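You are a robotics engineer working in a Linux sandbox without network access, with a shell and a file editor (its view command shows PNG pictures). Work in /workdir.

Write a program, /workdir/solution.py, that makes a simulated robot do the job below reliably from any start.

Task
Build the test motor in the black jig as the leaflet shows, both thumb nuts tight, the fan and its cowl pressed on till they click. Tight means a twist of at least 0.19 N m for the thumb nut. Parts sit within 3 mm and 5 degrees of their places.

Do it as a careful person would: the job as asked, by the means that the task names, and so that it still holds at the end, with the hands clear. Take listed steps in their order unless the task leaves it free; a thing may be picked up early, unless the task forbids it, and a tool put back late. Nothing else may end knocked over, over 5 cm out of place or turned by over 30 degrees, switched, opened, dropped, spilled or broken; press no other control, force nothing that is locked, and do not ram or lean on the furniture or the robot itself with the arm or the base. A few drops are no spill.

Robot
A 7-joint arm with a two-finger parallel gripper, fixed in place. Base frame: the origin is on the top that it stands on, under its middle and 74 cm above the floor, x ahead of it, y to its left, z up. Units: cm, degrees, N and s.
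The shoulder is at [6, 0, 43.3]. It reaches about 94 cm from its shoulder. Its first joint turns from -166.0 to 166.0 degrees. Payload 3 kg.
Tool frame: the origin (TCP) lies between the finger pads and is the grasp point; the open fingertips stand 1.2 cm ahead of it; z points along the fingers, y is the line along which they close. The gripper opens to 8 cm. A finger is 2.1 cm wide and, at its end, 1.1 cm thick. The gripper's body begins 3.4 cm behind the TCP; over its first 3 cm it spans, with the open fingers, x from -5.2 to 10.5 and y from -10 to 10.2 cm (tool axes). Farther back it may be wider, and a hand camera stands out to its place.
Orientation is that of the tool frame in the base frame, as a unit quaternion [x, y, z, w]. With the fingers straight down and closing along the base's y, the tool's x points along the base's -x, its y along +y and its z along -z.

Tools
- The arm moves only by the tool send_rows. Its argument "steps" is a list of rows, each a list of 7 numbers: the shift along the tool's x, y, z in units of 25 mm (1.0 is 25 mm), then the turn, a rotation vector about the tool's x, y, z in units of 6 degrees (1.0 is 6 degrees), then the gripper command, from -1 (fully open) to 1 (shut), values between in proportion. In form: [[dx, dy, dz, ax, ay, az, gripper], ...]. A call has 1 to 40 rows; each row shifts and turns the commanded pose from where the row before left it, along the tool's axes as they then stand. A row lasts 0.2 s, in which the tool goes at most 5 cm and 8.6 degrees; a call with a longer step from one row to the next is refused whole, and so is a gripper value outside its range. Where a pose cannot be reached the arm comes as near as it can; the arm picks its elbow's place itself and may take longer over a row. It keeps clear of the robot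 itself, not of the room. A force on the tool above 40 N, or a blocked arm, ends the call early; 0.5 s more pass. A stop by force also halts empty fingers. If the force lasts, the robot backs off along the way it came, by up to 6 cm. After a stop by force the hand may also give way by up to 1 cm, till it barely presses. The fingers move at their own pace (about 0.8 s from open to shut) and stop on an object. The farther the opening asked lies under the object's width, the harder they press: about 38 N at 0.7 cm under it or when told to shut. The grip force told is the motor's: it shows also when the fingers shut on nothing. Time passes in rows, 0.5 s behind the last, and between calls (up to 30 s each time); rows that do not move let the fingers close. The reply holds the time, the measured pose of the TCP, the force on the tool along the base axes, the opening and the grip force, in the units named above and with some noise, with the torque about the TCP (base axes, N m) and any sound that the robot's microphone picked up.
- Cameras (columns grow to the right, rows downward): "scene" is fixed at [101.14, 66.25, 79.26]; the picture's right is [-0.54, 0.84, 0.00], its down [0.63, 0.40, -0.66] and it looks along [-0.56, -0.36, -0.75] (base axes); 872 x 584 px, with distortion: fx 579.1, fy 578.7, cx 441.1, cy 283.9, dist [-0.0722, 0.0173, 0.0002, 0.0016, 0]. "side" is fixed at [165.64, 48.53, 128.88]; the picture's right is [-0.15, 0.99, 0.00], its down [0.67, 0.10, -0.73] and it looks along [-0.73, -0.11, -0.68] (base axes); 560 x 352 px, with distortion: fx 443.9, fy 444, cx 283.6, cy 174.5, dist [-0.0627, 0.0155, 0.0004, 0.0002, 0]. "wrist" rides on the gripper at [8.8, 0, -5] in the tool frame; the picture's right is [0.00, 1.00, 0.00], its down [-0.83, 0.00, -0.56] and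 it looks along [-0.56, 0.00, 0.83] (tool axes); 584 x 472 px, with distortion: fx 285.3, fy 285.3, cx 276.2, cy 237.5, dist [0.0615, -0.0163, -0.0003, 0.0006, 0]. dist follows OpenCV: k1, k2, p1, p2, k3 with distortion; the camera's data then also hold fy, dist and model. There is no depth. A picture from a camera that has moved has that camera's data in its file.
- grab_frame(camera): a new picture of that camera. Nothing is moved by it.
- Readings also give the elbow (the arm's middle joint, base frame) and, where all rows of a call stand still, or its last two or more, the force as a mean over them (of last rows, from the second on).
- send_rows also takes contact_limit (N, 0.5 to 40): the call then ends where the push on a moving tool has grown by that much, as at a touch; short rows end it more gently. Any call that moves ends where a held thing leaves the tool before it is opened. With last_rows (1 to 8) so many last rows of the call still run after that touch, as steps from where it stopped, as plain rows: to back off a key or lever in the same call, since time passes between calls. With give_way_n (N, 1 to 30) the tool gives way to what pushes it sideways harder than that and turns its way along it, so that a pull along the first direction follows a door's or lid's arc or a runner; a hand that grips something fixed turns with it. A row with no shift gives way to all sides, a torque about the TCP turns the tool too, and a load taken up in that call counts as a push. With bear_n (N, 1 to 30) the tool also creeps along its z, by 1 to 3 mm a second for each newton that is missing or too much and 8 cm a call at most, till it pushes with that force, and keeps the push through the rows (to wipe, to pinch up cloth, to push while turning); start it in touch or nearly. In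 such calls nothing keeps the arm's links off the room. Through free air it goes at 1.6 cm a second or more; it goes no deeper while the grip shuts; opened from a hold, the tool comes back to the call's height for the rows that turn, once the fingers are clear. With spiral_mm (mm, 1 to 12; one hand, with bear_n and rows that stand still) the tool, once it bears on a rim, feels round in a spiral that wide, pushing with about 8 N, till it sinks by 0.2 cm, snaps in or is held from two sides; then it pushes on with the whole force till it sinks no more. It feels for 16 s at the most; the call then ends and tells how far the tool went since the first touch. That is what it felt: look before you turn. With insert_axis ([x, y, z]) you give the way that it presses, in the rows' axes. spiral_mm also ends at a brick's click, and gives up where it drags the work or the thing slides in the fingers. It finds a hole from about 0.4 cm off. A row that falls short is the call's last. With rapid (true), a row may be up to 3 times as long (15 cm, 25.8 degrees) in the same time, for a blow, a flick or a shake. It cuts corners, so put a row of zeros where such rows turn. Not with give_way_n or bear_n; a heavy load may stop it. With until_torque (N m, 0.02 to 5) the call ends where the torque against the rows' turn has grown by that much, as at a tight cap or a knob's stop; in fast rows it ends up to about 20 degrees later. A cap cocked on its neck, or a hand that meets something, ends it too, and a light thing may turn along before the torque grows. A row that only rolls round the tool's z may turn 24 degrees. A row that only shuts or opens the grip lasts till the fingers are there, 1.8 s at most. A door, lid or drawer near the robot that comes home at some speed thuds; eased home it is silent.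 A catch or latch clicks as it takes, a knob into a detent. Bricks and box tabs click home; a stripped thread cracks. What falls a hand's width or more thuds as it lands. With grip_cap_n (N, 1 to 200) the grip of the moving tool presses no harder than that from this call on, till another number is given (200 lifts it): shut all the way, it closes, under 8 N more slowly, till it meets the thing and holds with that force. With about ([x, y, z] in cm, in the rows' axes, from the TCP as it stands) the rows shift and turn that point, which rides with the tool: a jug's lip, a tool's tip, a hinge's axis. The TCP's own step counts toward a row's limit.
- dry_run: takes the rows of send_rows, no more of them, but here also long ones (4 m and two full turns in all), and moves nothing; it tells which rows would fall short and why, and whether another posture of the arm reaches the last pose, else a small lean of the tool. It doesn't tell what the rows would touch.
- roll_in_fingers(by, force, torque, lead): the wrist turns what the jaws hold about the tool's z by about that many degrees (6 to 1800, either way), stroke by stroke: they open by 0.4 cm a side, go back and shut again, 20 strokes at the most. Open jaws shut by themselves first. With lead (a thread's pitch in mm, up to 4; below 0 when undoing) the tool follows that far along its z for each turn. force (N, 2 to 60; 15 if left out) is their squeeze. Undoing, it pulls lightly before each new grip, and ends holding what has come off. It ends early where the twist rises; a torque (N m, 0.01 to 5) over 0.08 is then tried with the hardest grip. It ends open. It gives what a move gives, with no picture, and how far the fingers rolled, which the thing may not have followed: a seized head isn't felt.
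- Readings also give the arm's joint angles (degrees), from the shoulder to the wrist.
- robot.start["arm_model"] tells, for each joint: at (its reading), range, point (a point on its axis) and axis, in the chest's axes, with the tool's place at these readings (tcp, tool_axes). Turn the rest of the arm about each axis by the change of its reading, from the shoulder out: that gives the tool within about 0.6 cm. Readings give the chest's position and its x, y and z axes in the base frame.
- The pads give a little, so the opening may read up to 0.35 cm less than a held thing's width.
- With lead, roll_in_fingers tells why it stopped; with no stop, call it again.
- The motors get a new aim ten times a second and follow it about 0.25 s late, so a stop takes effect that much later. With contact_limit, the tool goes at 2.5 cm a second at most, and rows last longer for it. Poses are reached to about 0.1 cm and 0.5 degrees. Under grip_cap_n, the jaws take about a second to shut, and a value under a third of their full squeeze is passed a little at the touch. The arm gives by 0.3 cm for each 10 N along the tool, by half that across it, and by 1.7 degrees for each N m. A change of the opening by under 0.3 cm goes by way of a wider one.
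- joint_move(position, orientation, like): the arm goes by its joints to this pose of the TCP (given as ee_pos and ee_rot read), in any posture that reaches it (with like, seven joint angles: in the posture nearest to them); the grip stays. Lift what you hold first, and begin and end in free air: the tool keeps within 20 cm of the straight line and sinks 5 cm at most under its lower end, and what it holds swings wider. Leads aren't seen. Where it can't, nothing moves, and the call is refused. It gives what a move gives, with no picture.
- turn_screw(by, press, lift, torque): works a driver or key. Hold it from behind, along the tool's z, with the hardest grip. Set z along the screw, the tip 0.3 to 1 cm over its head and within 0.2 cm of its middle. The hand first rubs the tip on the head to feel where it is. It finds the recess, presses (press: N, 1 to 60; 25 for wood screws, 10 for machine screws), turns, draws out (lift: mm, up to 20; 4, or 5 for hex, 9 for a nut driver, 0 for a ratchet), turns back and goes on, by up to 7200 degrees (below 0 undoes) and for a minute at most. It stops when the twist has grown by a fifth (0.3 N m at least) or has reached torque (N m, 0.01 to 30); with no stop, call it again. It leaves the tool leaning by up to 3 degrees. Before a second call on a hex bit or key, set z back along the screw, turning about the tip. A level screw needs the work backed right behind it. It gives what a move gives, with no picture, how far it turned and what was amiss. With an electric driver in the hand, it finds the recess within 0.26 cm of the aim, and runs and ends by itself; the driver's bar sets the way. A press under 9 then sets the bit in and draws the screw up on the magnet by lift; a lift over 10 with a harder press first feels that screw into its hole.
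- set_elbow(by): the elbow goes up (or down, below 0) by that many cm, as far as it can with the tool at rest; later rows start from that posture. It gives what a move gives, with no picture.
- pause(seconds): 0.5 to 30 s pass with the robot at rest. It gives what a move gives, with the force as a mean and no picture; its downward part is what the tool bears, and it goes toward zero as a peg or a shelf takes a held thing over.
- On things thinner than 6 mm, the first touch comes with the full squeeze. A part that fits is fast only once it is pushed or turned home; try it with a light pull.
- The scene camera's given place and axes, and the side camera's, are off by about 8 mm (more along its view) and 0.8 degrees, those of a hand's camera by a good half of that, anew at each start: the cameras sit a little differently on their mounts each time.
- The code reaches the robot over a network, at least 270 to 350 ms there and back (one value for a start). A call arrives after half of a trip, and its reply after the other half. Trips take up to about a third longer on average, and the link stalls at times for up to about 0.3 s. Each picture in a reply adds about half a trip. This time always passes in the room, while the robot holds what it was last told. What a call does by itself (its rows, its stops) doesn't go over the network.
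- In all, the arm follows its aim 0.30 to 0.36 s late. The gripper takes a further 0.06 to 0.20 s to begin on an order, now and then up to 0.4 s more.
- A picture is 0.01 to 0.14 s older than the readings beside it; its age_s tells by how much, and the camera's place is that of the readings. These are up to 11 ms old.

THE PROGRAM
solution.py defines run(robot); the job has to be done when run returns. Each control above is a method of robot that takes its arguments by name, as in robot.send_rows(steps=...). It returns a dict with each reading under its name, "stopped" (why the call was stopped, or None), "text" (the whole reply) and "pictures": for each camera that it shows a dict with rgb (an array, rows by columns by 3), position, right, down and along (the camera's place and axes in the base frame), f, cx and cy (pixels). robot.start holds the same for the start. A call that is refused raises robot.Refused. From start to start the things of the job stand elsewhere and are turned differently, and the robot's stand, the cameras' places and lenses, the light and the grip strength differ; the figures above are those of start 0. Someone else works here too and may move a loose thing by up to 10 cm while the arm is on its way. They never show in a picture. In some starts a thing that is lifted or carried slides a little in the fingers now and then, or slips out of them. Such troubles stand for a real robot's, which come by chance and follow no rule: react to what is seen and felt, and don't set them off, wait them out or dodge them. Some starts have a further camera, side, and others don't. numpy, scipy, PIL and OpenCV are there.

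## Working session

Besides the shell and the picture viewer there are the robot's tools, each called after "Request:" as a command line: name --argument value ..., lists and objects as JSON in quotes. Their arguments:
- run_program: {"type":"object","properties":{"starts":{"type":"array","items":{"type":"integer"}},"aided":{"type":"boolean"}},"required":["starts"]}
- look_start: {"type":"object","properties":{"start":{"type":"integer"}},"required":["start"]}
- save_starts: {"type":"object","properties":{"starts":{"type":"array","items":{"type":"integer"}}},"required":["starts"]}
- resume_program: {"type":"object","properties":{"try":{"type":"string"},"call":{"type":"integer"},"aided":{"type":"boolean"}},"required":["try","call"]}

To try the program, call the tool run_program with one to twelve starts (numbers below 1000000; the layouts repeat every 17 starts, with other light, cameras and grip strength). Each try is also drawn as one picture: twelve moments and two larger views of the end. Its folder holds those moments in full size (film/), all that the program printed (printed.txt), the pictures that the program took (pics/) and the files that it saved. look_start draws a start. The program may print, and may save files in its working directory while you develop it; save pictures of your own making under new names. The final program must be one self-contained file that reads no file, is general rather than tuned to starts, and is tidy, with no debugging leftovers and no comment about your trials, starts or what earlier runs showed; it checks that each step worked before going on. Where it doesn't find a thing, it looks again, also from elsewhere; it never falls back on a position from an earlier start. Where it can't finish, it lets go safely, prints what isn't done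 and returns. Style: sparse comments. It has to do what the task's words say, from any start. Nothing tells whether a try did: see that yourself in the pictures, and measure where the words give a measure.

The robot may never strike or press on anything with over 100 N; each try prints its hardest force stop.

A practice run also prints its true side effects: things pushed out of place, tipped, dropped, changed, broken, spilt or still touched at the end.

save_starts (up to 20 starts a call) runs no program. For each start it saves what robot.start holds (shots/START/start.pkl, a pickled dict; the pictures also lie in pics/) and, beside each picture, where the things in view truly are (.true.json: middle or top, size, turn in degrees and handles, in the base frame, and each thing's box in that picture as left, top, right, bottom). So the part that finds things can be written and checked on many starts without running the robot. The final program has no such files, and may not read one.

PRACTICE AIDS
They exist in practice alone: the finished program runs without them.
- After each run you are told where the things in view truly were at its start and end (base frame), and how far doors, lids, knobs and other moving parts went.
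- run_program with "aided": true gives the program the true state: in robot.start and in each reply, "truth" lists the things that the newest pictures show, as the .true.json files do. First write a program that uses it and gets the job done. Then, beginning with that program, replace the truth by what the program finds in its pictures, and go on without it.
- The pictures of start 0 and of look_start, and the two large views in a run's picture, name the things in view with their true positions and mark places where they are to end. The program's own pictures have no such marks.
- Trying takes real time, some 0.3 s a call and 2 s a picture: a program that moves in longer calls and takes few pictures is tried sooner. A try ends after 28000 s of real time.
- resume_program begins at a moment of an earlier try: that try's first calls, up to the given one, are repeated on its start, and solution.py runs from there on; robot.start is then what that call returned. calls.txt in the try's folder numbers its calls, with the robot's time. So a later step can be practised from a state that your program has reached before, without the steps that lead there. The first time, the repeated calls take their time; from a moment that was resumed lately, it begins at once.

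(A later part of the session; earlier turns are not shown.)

Request:
run_program --starts '[332,333,334,335,336,337,338,339]'

```text
start 332: the program ran to its end; ended at 1146 s after 412 calls; force stops 0; side effects: none; picture: runs/045_start332/film.png
truly, at the start (base frame, cm): front end shield middle [78.9, -10.2, 4.7], turned 92.0 degrees; ball bearing middle [88.4, 1.5, 0.6], turned 45.0 degrees; wound stator middle [64.7, -8.9, 2.5], turned 151.0 degrees; motor rotor middle [66.3, -18.1, 5.7], turned -164.0 degrees; ball bearing middle [37.7, -6.7, 0.6], turned -99.0 degrees; housing ring middle [89.5, -12.9, 3.1], turned -18.0 degrees; rear end shield middle [53.5, -16.6, 0.8], turned -11.0 degrees; thumb nut middle [20.7, -17.9, 1.5], turned 159.0 degrees; thumb nut middle [56.7, 3.9, 1.5], turned 120.0 degrees; cooling fan middle [41.6, -14.2, 1.0], turned 179.0 degrees; fan cowl middle [44.5, 5.8, 1.5], turned 4.0 degrees
truly, at the end (base frame, cm): front end shield middle [50.0, -4.0, 7.7], turned 180.0 degrees; ball bearing middle [50.0, -3.9, 4.4], turned 9.0 degrees; wound stator middle [50.0, -4.0, 6.5], turned -160.0 degrees; motor rotor middle [50.0, -3.9, 7.3], turned -154.0 degrees; ball bearing middle [50.0, -3.9, 9.8], turned -65.0 degrees; housing ring middle [50.0, -3.9, 7.1], turned -139.0 degrees; rear end shield middle [50.0, -3.9, 10.7], turned 0.0 degrees; thumb nut middle [45.4, -3.9, 12.7], turned 93.0 degrees; thumb nut middle [54.6, -4.0, 12.7], turned -142.0 degrees; cooling fan middle [50.0, -3.9, 12.6], turned 179.0 degrees; fan cowl middle [50.0, -3.9, 12.7], turned 124.0 degrees

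start 333: the program ran to its end; ended at 1638 s after 634 calls; force stops 0; side effects: none; picture: runs/045_start333/film.png
truly, at the start (base frame, cm): front end shield middle [37.7, -27.9, 4.7], turned 34.0 degrees; ball bearing middle [22.3, -41.8, 0.6], turned -124.0 degrees; wound stator middle [6.0, -28.9, 2.5], turned 61.0 degrees; motor rotor middle [46.0, -50.9, 5.7], turned 2.0 degrees; ball bearing middle [23.6, -24.7, 0.6], turned -167.0 degrees; housing ring middle [18.8, -30.2, 3.1], turned -60.0 degrees; rear end shield middle [37.0, -56.2, 0.8], turned -31.0 degrees; thumb nut middle [50.2, -58.8, 1.5], turned 148.0 degrees; thumb nut middle [45.2, -65.9, 1.5], turned 42.0 degrees; cooling fan middle [64.0, -52.6, 1.0], turned 121.0 degrees; fan cowl middle [61.7, -39.1, 1.5], turned -153.0 degrees; leaflet middle [41.0, -0.7, 13.3], turned -47.0 degrees
truly, at the end (base frame, cm): front end shield middle [31.1, -39.6, 7.7], turned 135.0 degrees; ball bearing middle [31.1, -39.7, 4.4], turned -148.0 degrees; wound stator middle [31.2, -39.7, 6.5], turned 67.0 degrees; motor rotor middle [31.2, -39.7, 7.3], turned -88.0 degrees; ball bearing middle [31.1, -39.7, 9.8], turned -115.0 degrees; housing ring middle [31.1, -39.7, 7.1], turned -54.0 degrees; rear end shield middle [31.1, -39.7, 10.7], turned -45.0 degrees; thumb nut middle [27.9, -36.4, 12.7], turned -21.0 degrees; thumb nut middle [34.4, -42.9, 12.7], turned -8.0 degrees; cooling fan middle [31.2, -39.7, 12.6], turned 13.0 degrees; fan cowl middle [31.1, -39.7, 12.7], turned -178.0 degrees; leaflet middle [41.0, -0.7, 13.3], turned -47.0 degrees
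Trying again: the rotor slid in the fingers.
Trying again: the part slipped out of the fingers.
Trying again: the part slipped out of the fingers.

start 334: the program ran to its end; ended at 1402 s after 479 calls; force stops 0; side effects: none; picture: runs/045_start334/film.png
truly, at the start (base frame, cm): front end shield middle [43.2, -49.4, 4.7], turned -27.0 degrees; ball bearing middle [46.2, -40.8, 0.6], turned -136.0 degrees; wound stator middle [70.3, -48.9, 2.5], turned 20.0 degrees; motor rotor middle [28.6, -16.1, 5.7], turned -158.0 degrees; ball bearing middle [66.5, -36.2, 0.6], turned -51.0 degrees; housing ring middle [62.5, -22.4, 3.1], turned -16.0 degrees; rear end shield middle [26.4, -6.1, 0.8], turned 28.0 degrees; thumb nut middle [39.2, -3.7, 1.5], turned -28.0 degrees; thumb nut middle [25.4, -26.9, 1.5], turned -92.0 degrees; cooling fan middle [10.9, 11.9, 1.0], turned 130.0 degrees; fan cowl middle [24.3, 10.7, 1.5], turned 58.0 degrees; leaflet middle [18.8, -50.2, 13.3], turned 138.0 degrees
truly, at the end (base frame, cm): front end shield middle [39.6, -16.9, 7.7], turned -45.0 degrees; ball bearing middle [39.6, -17.0, 9.8], turned -120.0 degrees; wound stator middle [39.6, -16.9, 6.5], turned -115.0 degrees; motor rotor middle [39.6, -17.0, 7.3], turned -154.0 degrees; ball bearing middle [39.6, -17.0, 4.4], turned 154.0 degrees; housing ring middle [39.6, -16.9, 7.1], turned -22.0 degrees; rear end shield middle [39.6, -17.0, 10.7], turned -45.0 degrees; thumb nut middle [42.8, -20.2, 12.7], turned -127.0 degrees; thumb nut middle [36.3, -13.7, 12.7], turned -139.0 degrees; cooling fan middle [39.6, -17.0, 12.6], turned -173.0 degrees; fan cowl middle [39.6, -17.0, 12.7], turned -27.0 degrees; leaflet middle [18.8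, -50.2, 13.3], turned 138.0 degrees
Trying again: the part slipped out of the fingers.

start 335: the program ran to its end; ended at 1304 s after 458 calls; force stops 0; side effects: none; picture: runs/045_start335/film.png
truly, at the start (base frame, cm): front end shield middle [50.6, 15.4, 4.7], turned 2.0 degrees; ball bearing middle [85.9, 13.3, 0.6], turned 65.0 degrees; wound stator middle [52.5, 37.5, 2.5], turned 165.0 degrees; motor rotor middle [55.9, 5.8, 5.7], turned 81.0 degrees; ball bearing middle [63.6, 34.6, 0.6], turned -23.0 degrees; housing ring middle [75.0, 18.7, 3.1], turned 130.0 degrees; rear end shield middle [33.8, 27.2, 0.8], turned -116.0 degrees; thumb nut middle [70.2, 31.4, 1.5], turned 51.0 degrees; thumb nut middle [39.6, 37.2, 1.5], turned -119.0 degrees; cooling fan middle [9.0, 18.2, 1.0], turned 5.0 degrees; fan cowl middle [35.8, 2.5, 1.5], turned -177.0 degrees; leaflet middle [68.2, -12.2, 13.3], turned 178.0 degrees; magnifying glass middle [24.0, -10.0, 0.9], turned 165.0 degrees
truly, at the end (base frame, cm): front end shield middle [50.0, 26.0, 7.7], turned -1.0 degrees; ball bearing middle [50.1, 26.0, 4.4], turned 66.0 degrees; wound stator middle [50.1, 26.0, 6.5], turned 84.0 degrees; motor rotor middle [50.1, 25.9, 7.3], turned 112.0 degrees; ball bearing middle [50.0, 25.9, 9.8], turned -43.0 degrees; housing ring middle [50.1, 26.0, 7.1], turned 130.0 degrees; rear end shield middle [50.1, 25.9, 10.7], turned 179.0 degrees; thumb nut middle [54.6, 26.0, 12.7], turned -35.0 degrees; thumb nut middle [45.4, 26.0, 12.7], turned 137.0 degrees; cooling fan middle [50.1, 25.9, 12.6], turned 127.0 degrees; fan cowl middle [50.1, 25.9, 12.7], turned 173.0 degrees; leaflet middle [68.2, -12.2, 13.3], turned 178.0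 degrees; magnifying glass middle [24.0, -10.0, 0.9], turned 165.0 degrees
Trying again: the nut slid in the fingers.

start 336: the program ran to its end; ended at 1174 s after 409 calls; force stops 0; side effects: none; picture: runs/045_start336/film.png
truly, at the start (base frame, cm): front end shield middle [50.5, 24.6, 4.7], turned 24.0 degrees; ball bearing middle [46.8, 44.5, 0.6], turned 26.0 degrees; wound stator middle [59.2, 62.9, 2.5], turned 116.0 degrees; motor rotor middle [46.1, 10.2, 5.7], turned -42.0 degrees; ball bearing middle [54.8, 41.2, 0.6], turned 0.0 degrees; housing ring middle [64.2, 44.5, 3.1], turned 96.0 degrees; rear end shield middle [25.1, 7.8, 0.8], turned 76.0 degrees; thumb nut middle [31.7, -3.8, 1.5], turned -169.0 degrees; thumb nut middle [34.8, 17.3, 1.5], turned 86.0 degrees; cooling fan middle [20.0, 26.5, 1.0], turned -3.0 degrees; fan cowl middle [40.2, 0.3, 1.5], turned -154.0 degrees; leaflet middle [74.2, 22.3, 13.3], turned -136.0 degrees; magnifying glass middle [45.3, -11.3, 0.9], turned -150.0 degrees
truly, at the end (base frame, cm): front end shield middle [38.2, 32.5, 7.7], turned 45.0 degrees; ball bearing middle [38.1, 32.5, 4.4], turned 71.0 degrees; wound stator middle [38.1, 32.5, 6.5], turned -50.0 degrees; motor rotor middle [38.2, 32.5, 7.3], turned 2.0 degrees; ball bearing middle [38.2, 32.5, 9.8], turned 46.0 degrees; housing ring middle [38.1, 32.5, 7.1], turned 28.0 degrees; rear end shield middle [38.2, 32.5, 10.7], turned 44.0 degrees; thumb nut middle [34.9, 29.3, 12.7], turned -176.0 degrees; thumb nut middle [41.4, 35.7, 12.7], turned 19.0 degrees; cooling fan middle [38.2, 32.5, 12.6], turned -139.0 degrees; fan cowl middle [38.2, 32.5, 12.7], turned -119.0 degrees; leaflet middle [74.2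, 22.3, 13.3], turned -136.0 degrees; magnifying glass middle [45.3, -11.3, 0.9], turned -150.0 degrees

start 337: the program ran to its end; ended at 1149 s after 419 calls; force stops 0; side effects: none; picture: runs/045_start337/film.png
truly, at the start (base frame, cm): front end shield middle [73.8, 15.3, 4.7], turned -60.0 degrees; ball bearing middle [60.5, 37.6, 0.6], turned -63.0 degrees; wound stator middle [83.9, 19.6, 2.5], turned -65.0 degrees; motor rotor middle [32.5, 35.3, 5.7], turned -165.0 degrees; ball bearing middle [55.5, 18.5, 0.6], turned 138.0 degrees; housing ring middle [61.2, 4.8, 3.1], turned 59.0 degrees; rear end shield middle [18.9, 30.2, 0.8], turned -28.0 degrees; thumb nut middle [35.3, 20.1, 1.5], turned 166.0 degrees; thumb nut middle [47.9, 13.8, 1.5], turned 57.0 degrees; cooling fan middle [12.3, 17.0, 1.0], turned 171.0 degrees; fan cowl middle [50.1, 5.6, 1.5], turned 114.0 degrees
truly, at the end (base frame, cm): front end shield middle [50.0, 26.0, 7.7], turned 0.0 degrees; ball bearing middle [50.0, 26.0, 4.4], turned -73.0 degrees; wound stator middle [50.0, 26.0, 6.5], turned 165.0 degrees; motor rotor middle [50.0, 26.0, 7.3], turned 174.0 degrees; ball bearing middle [50.0, 26.0, 9.8], turned 98.0 degrees; housing ring middle [50.1, 26.1, 7.1], turned 68.0 degrees; rear end shield middle [50.0, 26.0, 10.7], turned -1.0 degrees; thumb nut middle [54.6, 26.0, 12.7], turned 104.0 degrees; thumb nut middle [45.4, 26.0, 12.7], turned -19.0 degrees; cooling fan middle [50.0, 26.0, 12.6], turned 170.0 degrees; fan cowl middle [50.0, 26.0, 12.7], turned 104.0 degrees

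start 338: the program ran to its end; ended at 1118 s after 374 calls; force stops 0; side effects: none; picture: runs/045_start338/film.png
truly, at the start (base frame, cm): front end shield middle [30.2, 46.6, 4.7], turned 86.0 degrees; ball bearing middle [34.7, 11.0, 0.6], turned 113.0 degrees; wound stator middle [21.1, 39.4, 2.5], turned 100.0 degrees; motor rotor middle [23.1, 29.4, 5.7], turned 141.0 degrees; ball bearing middle [24.4, 23.2, 0.6], turned -169.0 degrees; housing ring middle [39.0, 17.1, 3.1], turned 39.0 degrees; rear end shield middle [65.7, 48.6, 0.8], turned -69.0 degrees; thumb nut middle [39.2, 40.5, 1.5], turned 4.0 degrees; thumb nut middle [55.6, 59.5, 1.5], turned -130.0 degrees; cooling fan middle [49.0, 58.1, 1.0], turned -125.0 degrees; fan cowl middle [39.8, 62.6, 1.5], turned 107.0 degrees; leaflet middle [2.0, 49.7, 13.3], turned 46.0 degrees
truly, at the end (base frame, cm): front end shield middle [39.6, 31.1, 7.7], turned 44.0 degrees; ball bearing middle [39.5, 31.1, 4.4], turned -29.0 degrees; wound stator middle [39.6, 31.1, 6.5], turned 37.0 degrees; motor rotor middle [39.5, 31.1, 7.3], turned 129.0 degrees; ball bearing middle [39.5, 31.1, 9.8], turned -140.0 degrees; housing ring middle [39.6, 31.1, 7.1], turned 57.0 degrees; rear end shield middle [39.5, 31.1, 10.7], turned -136.0 degrees; thumb nut middle [42.8, 34.3, 12.7], turned 43.0 degrees; thumb nut middle [36.3, 27.9, 12.7], turned 151.0 degrees; cooling fan middle [39.5, 31.1, 12.6], turned -140.0 degrees; fan cowl middle [39.5, 31.1, 12.7], turned 93.0 degrees; leaflet middle [2.0, 49.7, 13.3], turned 46.0 degrees

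start 339: the program ran to its end; ended at 1171 s after 379 calls; force stops 0; side effects: none; picture: runs/045_start339/film.png
truly, at the start (base frame, cm): front end shield middle [56.4, -56.2, 4.7], turned 146.0 degrees; ball bearing middle [46.6, -57.8, 0.6], turned 82.0 degrees; wound stator middle [36.1, -68.8, 2.5], turned 155.0 degrees; motor rotor middle [13.8, -31.4, 5.7], turned -27.0 degrees; ball bearing middle [47.4, -50.4, 0.6], turned -21.0 degrees; housing ring middle [45.6, -40.4, 3.1], turned 127.0 degrees; rear end shield middle [2.6, -21.8, 0.8], turned 177.0 degrees; thumb nut middle [20.5, -28.9, 1.5], turned 26.0 degrees; thumb nut middle [35.3, -27.6, 1.5], turned 15.0 degrees; cooling fan middle [27.8, -22.1, 1.0], turned 86.0 degrees; fan cowl middle [22.7, -49.0, 1.5], turned 160.0 degrees; magnifying glass middle [-11.3, -45.3, 0.9], turned 120.0 degrees
truly, at the end (base frame, cm): front end shield middle [32.6, -38.2, 7.7], turned 135.0 degrees; ball bearing middle [32.6, -38.2, 4.4], turned 148.0 degrees; wound stator middle [32.6, -38.2, 6.5], turned 129.0 degrees; motor rotor middle [32.6, -38.2, 7.3], turned -10.0 degrees; ball bearing middle [32.6, -38.2, 9.8], turned -104.0 degrees; housing ring middle [32.6, -38.2, 7.1], turned 133.0 degrees; rear end shield middle [32.5, -38.2, 10.7], turned 135.0 degrees; thumb nut middle [29.4, -34.9, 12.7], turned -14.0 degrees; thumb nut middle [35.9, -41.4, 12.7], turned 82.0 degrees; cooling fan middle [32.6, -38.2, 12.6], turned 90.0 degrees; fan cowl middle [32.5, -38.2, 12.7], turned 173.0 degrees; magnifying glass middle [-11.3, -45.3, 0.9], turned 120.0 degrees
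Trying again: the part slipped out of the fingers.
```

View /workdir/runs/045_start333/film.png

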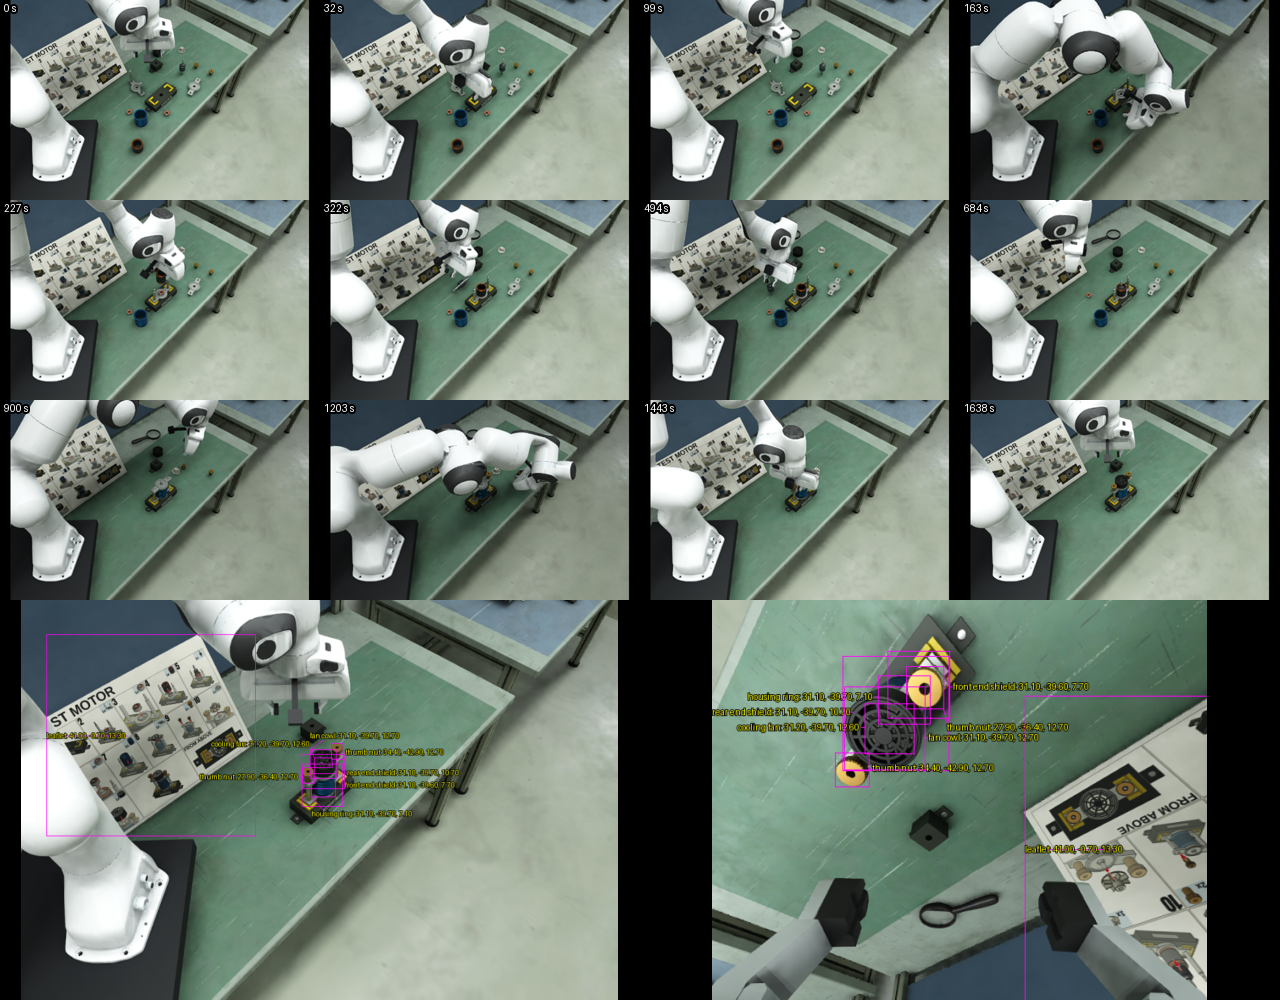

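View /workdir/runs/045_start339/film.png

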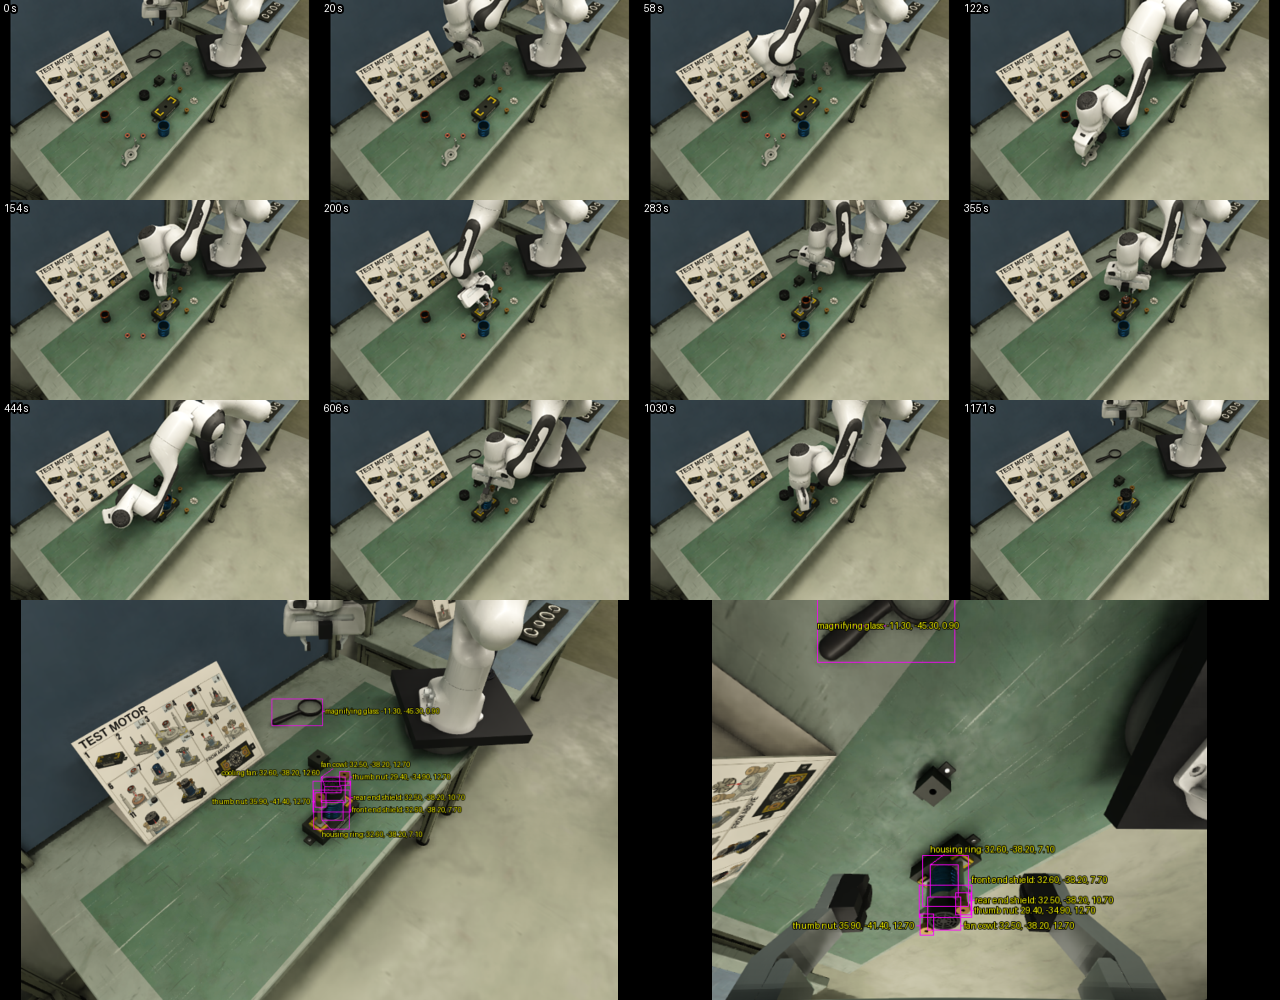

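```bash
cd /workdir; for d in runs/045_start*; do echo $d; cat $d/printed.txt | head; done; head -5 runs/045_start333/calls.txt; md5sum solution.py
```

```text
runs/045_start332
runs/045_start333
Trying again: the rotor slid in the fingers.
Trying again: the part slipped out of the fingers.
Trying again: the part slipped out of the fingers.
runs/045_start334
Trying again: the part slipped out of the fingers.
runs/045_start335
Trying again: the nut slid in the fingers.
runs/045_start336
runs/045_start337
runs/045_start338
runs/045_start339
Trying again: the part slipped out of the fingers.
1 0.2 s grab_frame
2 5.3 s joint_move
3 5.6 s grab_frame
4 8.1 s joint_move
5 8.4 s grab_frame
0bae5ef58bff0712f896fab53cd27320  solution.py
```

Request:
run_program --starts '[340,341,342,343,344,345,346,347]'

```text
start 340: the program ran to its end; ended at 1252 s after 448 calls; force stops 0; side effects: none; picture: runs/046_start340/film.png
truly, at the start (base frame, cm): front end shield middle [32.0, 41.6, 4.7], turned 47.0 degrees; ball bearing middle [14.6, 2.9, 0.6], turned 13.0 degrees; wound stator middle [20.8, 33.5, 2.5], turned 15.0 degrees; motor rotor middle [44.8, 18.9, 5.7], turned 28.0 degrees; ball bearing middle [28.1, 24.1, 0.6], turned -167.0 degrees; housing ring middle [20.3, 22.2, 3.1], turned -136.0 degrees; rear end shield middle [67.2, 55.5, 0.8], turned -130.0 degrees; thumb nut middle [28.0, 52.3, 1.5], turned 26.0 degrees; thumb nut middle [51.7, 35.9, 1.5], turned 139.0 degrees; cooling fan middle [54.5, 44.1, 1.0], turned 175.0 degrees; fan cowl middle [48.1, 60.8, 1.5], turned 16.0 degrees; leaflet middle [-0.8, 43.8, 13.3], turned 47.0 degrees
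truly, at the end (base frame, cm): front end shield middle [39.5, 31.1, 7.7], turned 45.0 degrees; ball bearing middle [39.5, 31.1, 9.8], turned 86.0 degrees; wound stator middle [39.5, 31.1, 6.5], turned -50.0 degrees; motor rotor middle [39.5, 31.1, 7.3], turned 43.0 degrees; ball bearing middle [39.5, 31.1, 4.4], turned -10.0 degrees; housing ring middle [39.5, 31.1, 7.1], turned -68.0 degrees; rear end shield middle [39.6, 31.1, 10.7], turned -135.0 degrees; thumb nut middle [42.8, 34.3, 12.7], turned -72.0 degrees; thumb nut middle [36.3, 27.8, 12.7], turned 146.0 degrees; cooling fan middle [39.5, 31.1, 12.6], turned 170.0 degrees; fan cowl middle [39.6, 31.1, 12.7], turned 1.0 degrees; leaflet middle [-0.8, 43.8, 13.3], turned 47.0 degrees

start 341: the program ran to its end; ended at 1228 s after 439 calls; force stops 0; side effects: none; picture: runs/046_start341/film.png
truly, at the start (base frame, cm): front end shield middle [44.8, 24.9, 4.7], turned 11.0 degrees; ball bearing middle [77.1, 9.7, 0.6], turned 117.0 degrees; wound stator middle [83.5, 28.5, 2.5], turned -19.0 degrees; motor rotor middle [33.3, 7.4, 5.7], turned -26.0 degrees; ball bearing middle [66.2, 28.1, 0.6], turned 92.0 degrees; housing ring middle [86.1, 12.8, 3.1], turned 167.0 degrees; rear end shield middle [62.3, 5.6, 0.8], turned 12.0 degrees; thumb nut middle [23.0, 6.8, 1.5], turned 12.0 degrees; thumb nut middle [34.4, 13.5, 1.5], turned 173.0 degrees; cooling fan middle [17.0, 0.6, 1.0], turned -121.0 degrees; fan cowl middle [29.5, 26.4, 1.5], turned -95.0 degrees; leaflet middle [67.3, -16.5, 13.3], turned 170.0 degrees
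truly, at the end (base frame, cm): front end shield middle [50.0, 16.0, 7.7], turned 0.0 degrees; ball bearing middle [50.0, 16.0, 9.8], turned 159.0 degrees; wound stator middle [50.0, 16.1, 6.5], turned 162.0 degrees; motor rotor middle [50.0, 16.0, 7.3], turned -26.0 degrees; ball bearing middle [50.0, 16.0, 4.4], turned 90.0 degrees; housing ring middle [50.0, 16.1, 7.1], turned 98.0 degrees; rear end shield middle [50.0, 16.1, 10.7], turned 0.0 degrees; thumb nut middle [45.4, 16.0, 12.7], turned -23.0 degrees; thumb nut middle [54.6, 16.0, 12.7], turned 128.0 degrees; cooling fan middle [50.0, 16.0, 12.6], turned -62.0 degrees; fan cowl middle [50.0, 16.1, 12.7], turned -145.0 degrees; leaflet middle [67.3, -16.5, 13.3], turned 170.0 degrees

start 342: the program ran to its end; ended at 1189 s after 436 calls; force stops 0; side effects: none; picture: runs/046_start342/film.png
truly, at the start (base frame, cm): front end shield middle [76.4, -19.5, 4.7], turned -11.0 degrees; ball bearing middle [57.4, -17.3, 0.6], turned 138.0 degrees; wound stator middle [61.6, 5.9, 2.5], turned -162.0 degrees; motor rotor middle [42.6, -13.5, 5.7], turned 51.0 degrees; ball bearing middle [34.4, 2.1, 0.6], turned -163.0 degrees; housing ring middle [84.2, -5.4, 3.1], turned -174.0 degrees; rear end shield middle [13.5, -22.8, 0.8], turned -169.0 degrees; thumb nut middle [56.0, -11.2, 1.5], turned -93.0 degrees; thumb nut middle [29.2, 1.1, 1.5], turned 122.0 degrees; cooling fan middle [23.5, 7.2, 1.0], turned 152.0 degrees; fan cowl middle [32.3, -6.8, 1.5], turned 11.0 degrees; magnifying glass middle [24.0, -40.0, 0.9], turned 165.0 degrees; leaflet middle [64.7, -41.5, 13.3], turned 168.0 degrees
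truly, at the end (base frame, cm): front end shield middle [50.0, -4.0, 7.7], turned 0.0 degrees; ball bearing middle [49.9, -4.0, 4.4], turned -111.0 degrees; wound stator middle [49.9, -4.0, 6.5], turned 167.0 degrees; motor rotor middle [50.0, -4.0, 7.3], turned 62.0 degrees; ball bearing middle [49.9, -4.0, 9.8], turned -151.0 degrees; housing ring middle [50.0, -4.0, 7.1], turned -173.0 degrees; rear end shield middle [49.9, -4.0, 10.7], turned -1.0 degrees; thumb nut middle [54.6, -4.1, 12.7], turned 145.0 degrees; thumb nut middle [45.4, -4.0, 12.7], turned 57.0 degrees; cooling fan middle [50.0, -4.0, 12.6], turned -34.0 degrees; fan cowl middle [49.9, -4.0, 12.7], turned 21.0 degrees; magnifying glass middle [24.0, -40.0, 0.9], turned 165.0 degrees; leaflet middle [64.7, -41.5, 13.3], turned 168.0 degrees

start 343: the program ran to its end; ended at 1224 s after 464 calls; force stops 0; side effects: none; picture: runs/046_start343/film.png
truly, at the start (base frame, cm): front end shield middle [28.5, -2.7, 4.7], turned -79.0 degrees; ball bearing middle [37.5, -10.5, 0.6], turned 139.0 degrees; wound stator middle [41.9, -4.5, 2.5], turned 180.0 degrees; motor rotor middle [59.6, -11.1, 5.7], turned 75.0 degrees; ball bearing middle [59.6, 25.4, 0.6], turned -4.0 degrees; housing ring middle [45.3, 18.2, 3.1], turned -171.0 degrees; rear end shield middle [74.7, 24.5, 0.8], turned -178.0 degrees; thumb nut middle [90.1, 2.5, 1.5], turned -109.0 degrees; thumb nut middle [50.6, -3.5, 1.5], turned 158.0 degrees; cooling fan middle [72.3, 13.7, 1.0], turned 147.0 degrees; fan cowl middle [69.7, 5.4, 1.5], turned 1.0 degrees; leaflet middle [30.5, 34.4, 13.3], turned 3.0 degrees
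truly, at the end (base frame, cm): front end shield middle [50.0, 4.0, 7.7], turned 0.0 degrees; ball bearing middle [50.0, 4.0, 4.4], turned 110.0 degrees; wound stator middle [50.0, 3.9, 6.5], turned 141.0 degrees; motor rotor middle [50.0, 4.0, 7.3], turned 94.0 degrees; ball bearing middle [50.0, 4.0, 9.8], turned -83.0 degrees; housing ring middle [50.0, 4.0, 7.1], turned 173.0 degrees; rear end shield middle [50.0, 4.0, 10.7], turned 180.0 degrees; thumb nut middle [45.4, 4.0, 12.7], turned -59.0 degrees; thumb nut middle [54.6, 3.9, 12.7], turned 80.0 degrees; cooling fan middle [50.0, 4.0, 12.6], turned 147.0 degrees; fan cowl middle [50.0, 4.0, 12.7], turned -10.0 degrees; leaflet middle [30.5, 34.4, 13.3], turned 3.0 degrees
Trying again: the part slipped out of the fingers.

start 344: the program ran to its end; ended at 1154 s after 402 calls; force stops 0; side effects: none; picture: runs/046_start344/film.png
truly, at the start (base frame, cm): front end shield middle [49.8, 16.0, 4.7], turned -25.0 degrees; ball bearing middle [27.2, 33.1, 0.6], turned 134.0 degrees; wound stator middle [36.5, 43.6, 2.5], turned -175.0 degrees; motor rotor middle [21.0, -15.9, 5.7], turned -41.0 degrees; ball bearing middle [44.8, 32.5, 0.6], turned 153.0 degrees; housing ring middle [47.4, 47.0, 3.1], turned 57.0 degrees; rear end shield middle [30.5, -7.3, 0.8], turned -158.0 degrees; thumb nut middle [32.9, 13.3, 1.5], turned -3.0 degrees; thumb nut middle [39.8, 20.5, 1.5], turned 173.0 degrees; cooling fan middle [17.4, 9.2, 1.0], turned 137.0 degrees; fan cowl middle [39.2, 10.1, 1.5], turned -52.0 degrees; leaflet middle [65.7, 4.8, 13.3], turned -138.0 degrees; magnifying glass middle [38.2, -18.4, 0.9], turned -150.0 degrees
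truly, at the end (base frame, cm): front end shield middle [31.1, 25.5, 7.7], turned 45.0 degrees; ball bearing middle [31.1, 25.4, 9.8], turned -79.0 degrees; wound stator middle [31.1, 25.5, 6.5], turned 132.0 degrees; motor rotor middle [31.1, 25.4, 7.3], turned 77.0 degrees; ball bearing middle [31.1, 25.4, 4.4], turned -71.0 degrees; housing ring middle [31.1, 25.4, 7.1], turned 53.0 degrees; rear end shield middle [31.1, 25.4, 10.7], turned -135.0 degrees; thumb nut middle [27.8, 22.2, 12.7], turned -99.0 degrees; thumb nut middle [34.3, 28.7, 12.7], turned 57.0 degrees; cooling fan middle [31.1, 25.4, 12.6], turned -178.0 degrees; fan cowl middle [31.1, 25.4, 12.7], turned -19.0 degrees; leaflet middle [65.7, 4.8, 13.3], turned -138.0 degrees; magnifying glass middle [38.2, -18.4, 0.9], turned -150.0 degrees
Trying again: the part slipped out of the fingers.

start 345: the program ran to its end; ended at 1362 s after 487 calls; force stops 0; side effects: none; picture: runs/046_start345/film.png
truly, at the start (base frame, cm): front end shield middle [54.2, 25.4, 4.7], turned 11.0 degrees; ball bearing middle [50.6, 60.1, 0.6], turned -15.0 degrees; wound stator middle [63.0, 39.1, 2.5], turned -169.0 degrees; motor rotor middle [51.0, 12.8, 5.7], turned -92.0 degrees; ball bearing middle [34.7, 18.9, 0.6], turned -72.0 degrees; housing ring middle [56.6, 53.6, 3.1], turned -76.0 degrees; rear end shield middle [34.7, 41.9, 0.8], turned 32.0 degrees; thumb nut middle [15.5, 15.5, 1.5], turned -78.0 degrees; thumb nut middle [20.9, 29.9, 1.5], turned -161.0 degrees; cooling fan middle [5.6, 15.1, 1.0], turned 9.0 degrees; fan cowl middle [24.2, 7.7, 1.5], turned 17.0 degrees; leaflet middle [69.8, 11.0, 13.3], turned -134.0 degrees
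truly, at the end (base frame, cm): front end shield middle [38.2, 32.6, 7.7], turned 45.0 degrees; ball bearing middle [38.2, 32.6, 4.4], turned -29.0 degrees; wound stator middle [38.2, 32.6, 6.5], turned 156.0 degrees; motor rotor middle [38.2, 32.6, 7.3], turned -97.0 degrees; ball bearing middle [38.2, 32.6, 9.8], turned -86.0 degrees; housing ring middle [38.2, 32.6, 7.1], turned -81.0 degrees; rear end shield middle [38.2, 32.5, 10.7], turned -135.0 degrees; thumb nut middle [41.4, 35.8, 12.7], turned -9.0 degrees; thumb nut middle [34.9, 29.3, 12.7], turned 150.0 degrees; cooling fan middle [38.2, 32.6, 12.6], turned 65.0 degrees; fan cowl middle [38.2, 32.6, 12.7], turned 2.0 degrees; leaflet middle [69.8, 11.0, 13.3], turned -134.0 degrees

start 346: the program ran to its end; ended at 1210 s after 430 calls; force stops 0; side effects: none; picture: runs/046_start346/film.png
truly, at the start (base frame, cm): front end shield middle [42.8, 14.7, 4.7], turned -133.0 degrees; ball bearing middle [37.7, -14.2, 0.6], turned -66.0 degrees; wound stator middle [27.5, -3.8, 2.5], turned 9.0 degrees; motor rotor middle [74.3, 8.8, 5.7], turned -15.0 degrees; ball bearing middle [49.1, -7.9, 0.6], turned 14.0 degrees; housing ring middle [31.3, 6.9, 3.1], turned -176.0 degrees; rear end shield middle [70.6, 19.4, 0.8], turned 132.0 degrees; thumb nut middle [63.5, -5.7, 1.5], turned -151.0 degrees; thumb nut middle [59.5, 3.0, 1.5], turned 23.0 degrees; cooling fan middle [72.2, -11.0, 1.0], turned -105.0 degrees; fan cowl middle [86.0, 7.9, 1.5], turned -28.0 degrees; leaflet middle [29.1, 36.9, 13.3], turned -8.0 degrees
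truly, at the end (base frame, cm): front end shield middle [44.9, -1.1, 7.7], turned 180.0 degrees; ball bearing middle [45.0, -1.0, 4.4], turned -105.0 degrees; wound stator middle [45.0, -1.0, 6.5], turned -70.0 degrees; motor rotor middle [45.0, -1.0, 7.3], turned -23.0 degrees; ball bearing middle [44.9, -1.0, 9.8], turned -102.0 degrees; housing ring middle [44.9, -1.0, 7.1], turned 144.0 degrees; rear end shield middle [45.0, -1.0, 10.7], turned 0.0 degrees; thumb nut middle [49.5, -1.1, 12.7], turned 154.0 degrees; thumb nut middle [40.3, -1.0, 12.7], turned -40.0 degrees; cooling fan middle [45.0, -1.0, 12.6], turned -103.0 degrees; fan cowl middle [45.0, -1.0, 12.7], turned -178.0 degrees; leaflet middle [29.1, 36.9, 13.3], turned -8.0 degrees

start 347: the program ran to its end; ended at 1199 s after 438 calls; force stops 0; side effects: none; picture: runs/046_start347/film.png
truly, at the start (base frame, cm): front end shield middle [78.5, 9.8, 4.7], turned 151.0 degrees; ball bearing middle [85.2, -3.5, 0.6], turned 4.0 degrees; wound stator middle [76.9, -3.8, 2.5], turned -29.0 degrees; motor rotor middle [62.1, -10.1, 5.7], turned 164.0 degrees; ball bearing middle [62.7, -19.6, 0.6], turned -174.0 degrees; housing ring middle [67.0, -26.3, 3.1], turned -94.0 degrees; rear end shield middle [32.3, -5.9, 0.8], turned 19.0 degrees; thumb nut middle [15.3, 3.9, 1.5], turned -5.0 degrees; thumb nut middle [28.0, 8.3, 1.5], turned -68.0 degrees; cooling fan middle [34.1, 5.8, 1.0], turned -84.0 degrees; fan cowl middle [27.9, -24.5, 1.5], turned 19.0 degrees; leaflet middle [62.7, -42.2, 13.3], turned -178.0 degrees; magnifying glass middle [24.0, -40.0, 0.9], turned 165.0 degrees
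truly, at the end (base frame, cm): front end shield middle [50.0, -4.0, 7.7], turned 180.0 degrees; ball bearing middle [50.0, -4.0, 9.8], turned -84.0 degrees; wound stator middle [50.0, -4.0, 6.5], turned -68.0 degrees; motor rotor middle [50.0, -4.0, 7.3], turned -175.0 degrees; ball bearing middle [50.0, -4.0, 4.4], turned 116.0 degrees; housing ring middle [50.0, -4.0, 7.1], turned 8.0 degrees; rear end shield middle [50.0, -4.0, 10.7], turned 0.0 degrees; thumb nut middle [54.6, -4.0, 12.7], turned -129.0 degrees; thumb nut middle [45.4, -4.0, 12.7], turned -148.0 degrees; cooling fan middle [50.0, -4.0, 12.6], turned -103.0 degrees; fan cowl middle [50.0, -4.0, 12.7], turned 59.0 degrees; leaflet middle [62.7, -42.2, 13.3], turned -178.0 degrees; magnifying glass middle [24.0, -40.0, 0.9], turned 165.0 degrees
```

Request:
run_program --starts '[348,365]'

```text
start 348: the program ran to its end; ended at 1314 s after 480 calls; force stops 0; side effects: none; picture: runs/047_start348/film.png
truly, at the start (base frame, cm): front end shield middle [57.7, -8.6, 4.7], turned 21.0 degrees; ball bearing middle [68.3, 0.5, 0.6], turned 108.0 degrees; wound stator middle [76.4, 15.2, 2.5], turned 130.0 degrees; motor rotor middle [43.7, -2.1, 5.7], turned 44.0 degrees; ball bearing middle [34.0, 7.5, 0.6], turned -178.0 degrees; housing ring middle [81.1, -6.4, 3.1], turned -100.0 degrees; rear end shield middle [50.7, 14.6, 0.8], turned -2.0 degrees; thumb nut middle [12.4, 11.4, 1.5], turned -162.0 degrees; thumb nut middle [29.3, 6.2, 1.5], turned 130.0 degrees; cooling fan middle [38.6, 13.3, 1.0], turned -98.0 degrees; fan cowl middle [27.2, -12.9, 1.5], turned 104.0 degrees
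truly, at the end (base frame, cm): front end shield middle [50.0, 6.0, 7.7], turned -1.0 degrees; ball bearing middle [50.0, 6.0, 4.4], turned 151.0 degrees; wound stator middle [50.0, 6.0, 6.5], turned 71.0 degrees; motor rotor middle [50.0, 6.0, 7.3], turned 55.0 degrees; ball bearing middle [50.0, 6.0, 9.8], turned -107.0 degrees; housing ring middle [50.0, 6.1, 7.1], turned -89.0 degrees; rear end shield middle [50.0, 6.0, 10.7], turned 0.0 degrees; thumb nut middle [54.6, 6.0, 12.7], turned 152.0 degrees; thumb nut middle [45.4, 6.0, 12.7], turned 50.0 degrees; cooling fan middle [50.0, 6.0, 12.6], turned -157.0 degrees; fan cowl middle [50.0, 6.0, 12.7], turned -66.0 degrees

start 365: the program ran to its end; ended at 2884 s after 1175 calls; force stops 0; side effects: none; picture: runs/047_start365/film.png
truly, at the start (base frame, cm): front end shield middle [57.7, -8.6, 4.7], turned 21.0 degrees; ball bearing middle [68.3, 0.5, 0.6], turned 108.0 degrees; wound stator middle [76.4, 15.2, 2.5], turned 130.0 degrees; motor rotor middle [43.7, -2.1, 5.7], turned 44.0 degrees; ball bearing middle [34.0, 7.5, 0.6], turned -178.0 degrees; housing ring middle [81.1, -6.4, 3.1], turned -100.0 degrees; rear end shield middle [50.7, 14.6, 0.8], turned -2.0 degrees; thumb nut middle [12.4, 11.4, 1.5], turned -162.0 degrees; thumb nut middle [29.3, 6.2, 1.5], turned 130.0 degrees; cooling fan middle [38.6, 13.3, 1.0], turned -98.0 degrees; fan cowl middle [27.2, -12.9, 1.5], turned 104.0 degrees; leaflet middle [67.3, -30.7, 13.3], turned 179.0 degrees
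truly, at the end (base frame, cm): front end shield middle [50.0, 6.0, 7.7], turned 0.0 degrees; ball bearing middle [50.0, 6.0, 4.4], turned -47.0 degrees; wound stator middle [50.1, 6.0, 6.5], turned 70.0 degrees; motor rotor middle [50.0, 6.0, 7.3], turned 55.0 degrees; ball bearing middle [50.0, 6.0, 9.8], turned -117.0 degrees; housing ring middle [50.0, 6.0, 7.1], turned -90.0 degrees; rear end shield middle [50.0, 6.0, 10.7], turned 179.0 degrees; thumb nut middle [54.6, 5.9, 12.7], turned 51.0 degrees; thumb nut middle [45.4, 6.0, 12.7], turned 50.0 degrees; cooling fan middle [50.0, 6.0, 12.6], turned -157.0 degrees; fan cowl middle [50.0, 6.0, 12.7], turned -66.0 degrees; leaflet middle [67.3, -30.7, 13.3], turned 179.0 degrees
Trying again: the part slipped out of the fingers.
Trying again: the part slipped out of the fingers.
Trying again: the part slipped out of the fingers.
Trying again: the nut could not be taken.
Trying again: the nut could not be taken.
Trying again: the nut could not be taken.
```

```bash
cd /workdir; ls runs/046_start340 runs/046_start340/film; python3 - <<'EOF'
import glob,cv2,numpy as np
tiles=[]
for d in sorted(glob.glob('/workdir/runs/04[567]_start*')):
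    im=cv2.imread(d+'/film.png');t=cv2.resize(im[400:600,960:1280],(480,300),interpolation=cv2.INTER_CUBIC)
    cv2.putText(t,d.split('start')[1],(400,285),0,0.9,(0,0,255),2);tiles.append(t)
while len(tiles)%4:tiles.append(np.zeros_like(tiles[0]))
cv2.imwrite('/workdir/v/ends_v9.png',np.vstack([np.hstack(tiles[i:i+4]) for i in range(0,len(tiles),4)]))
EOF
md5sum solution.py
```

```text
runs/046_start340:
calls.txt
film
film.png
pics
printed.txt
solution.py

runs/046_start340/film:
00_0s.png
01_33s.png
02_66s.png
03_148s.png
04_194s.png
05_279s.png
06_352s.png
07_485s.png
08_600s.png
09_894s.png
10_1122s.png
11_1252s.png
0bae5ef58bff0712f896fab53cd27320  solution.py
```

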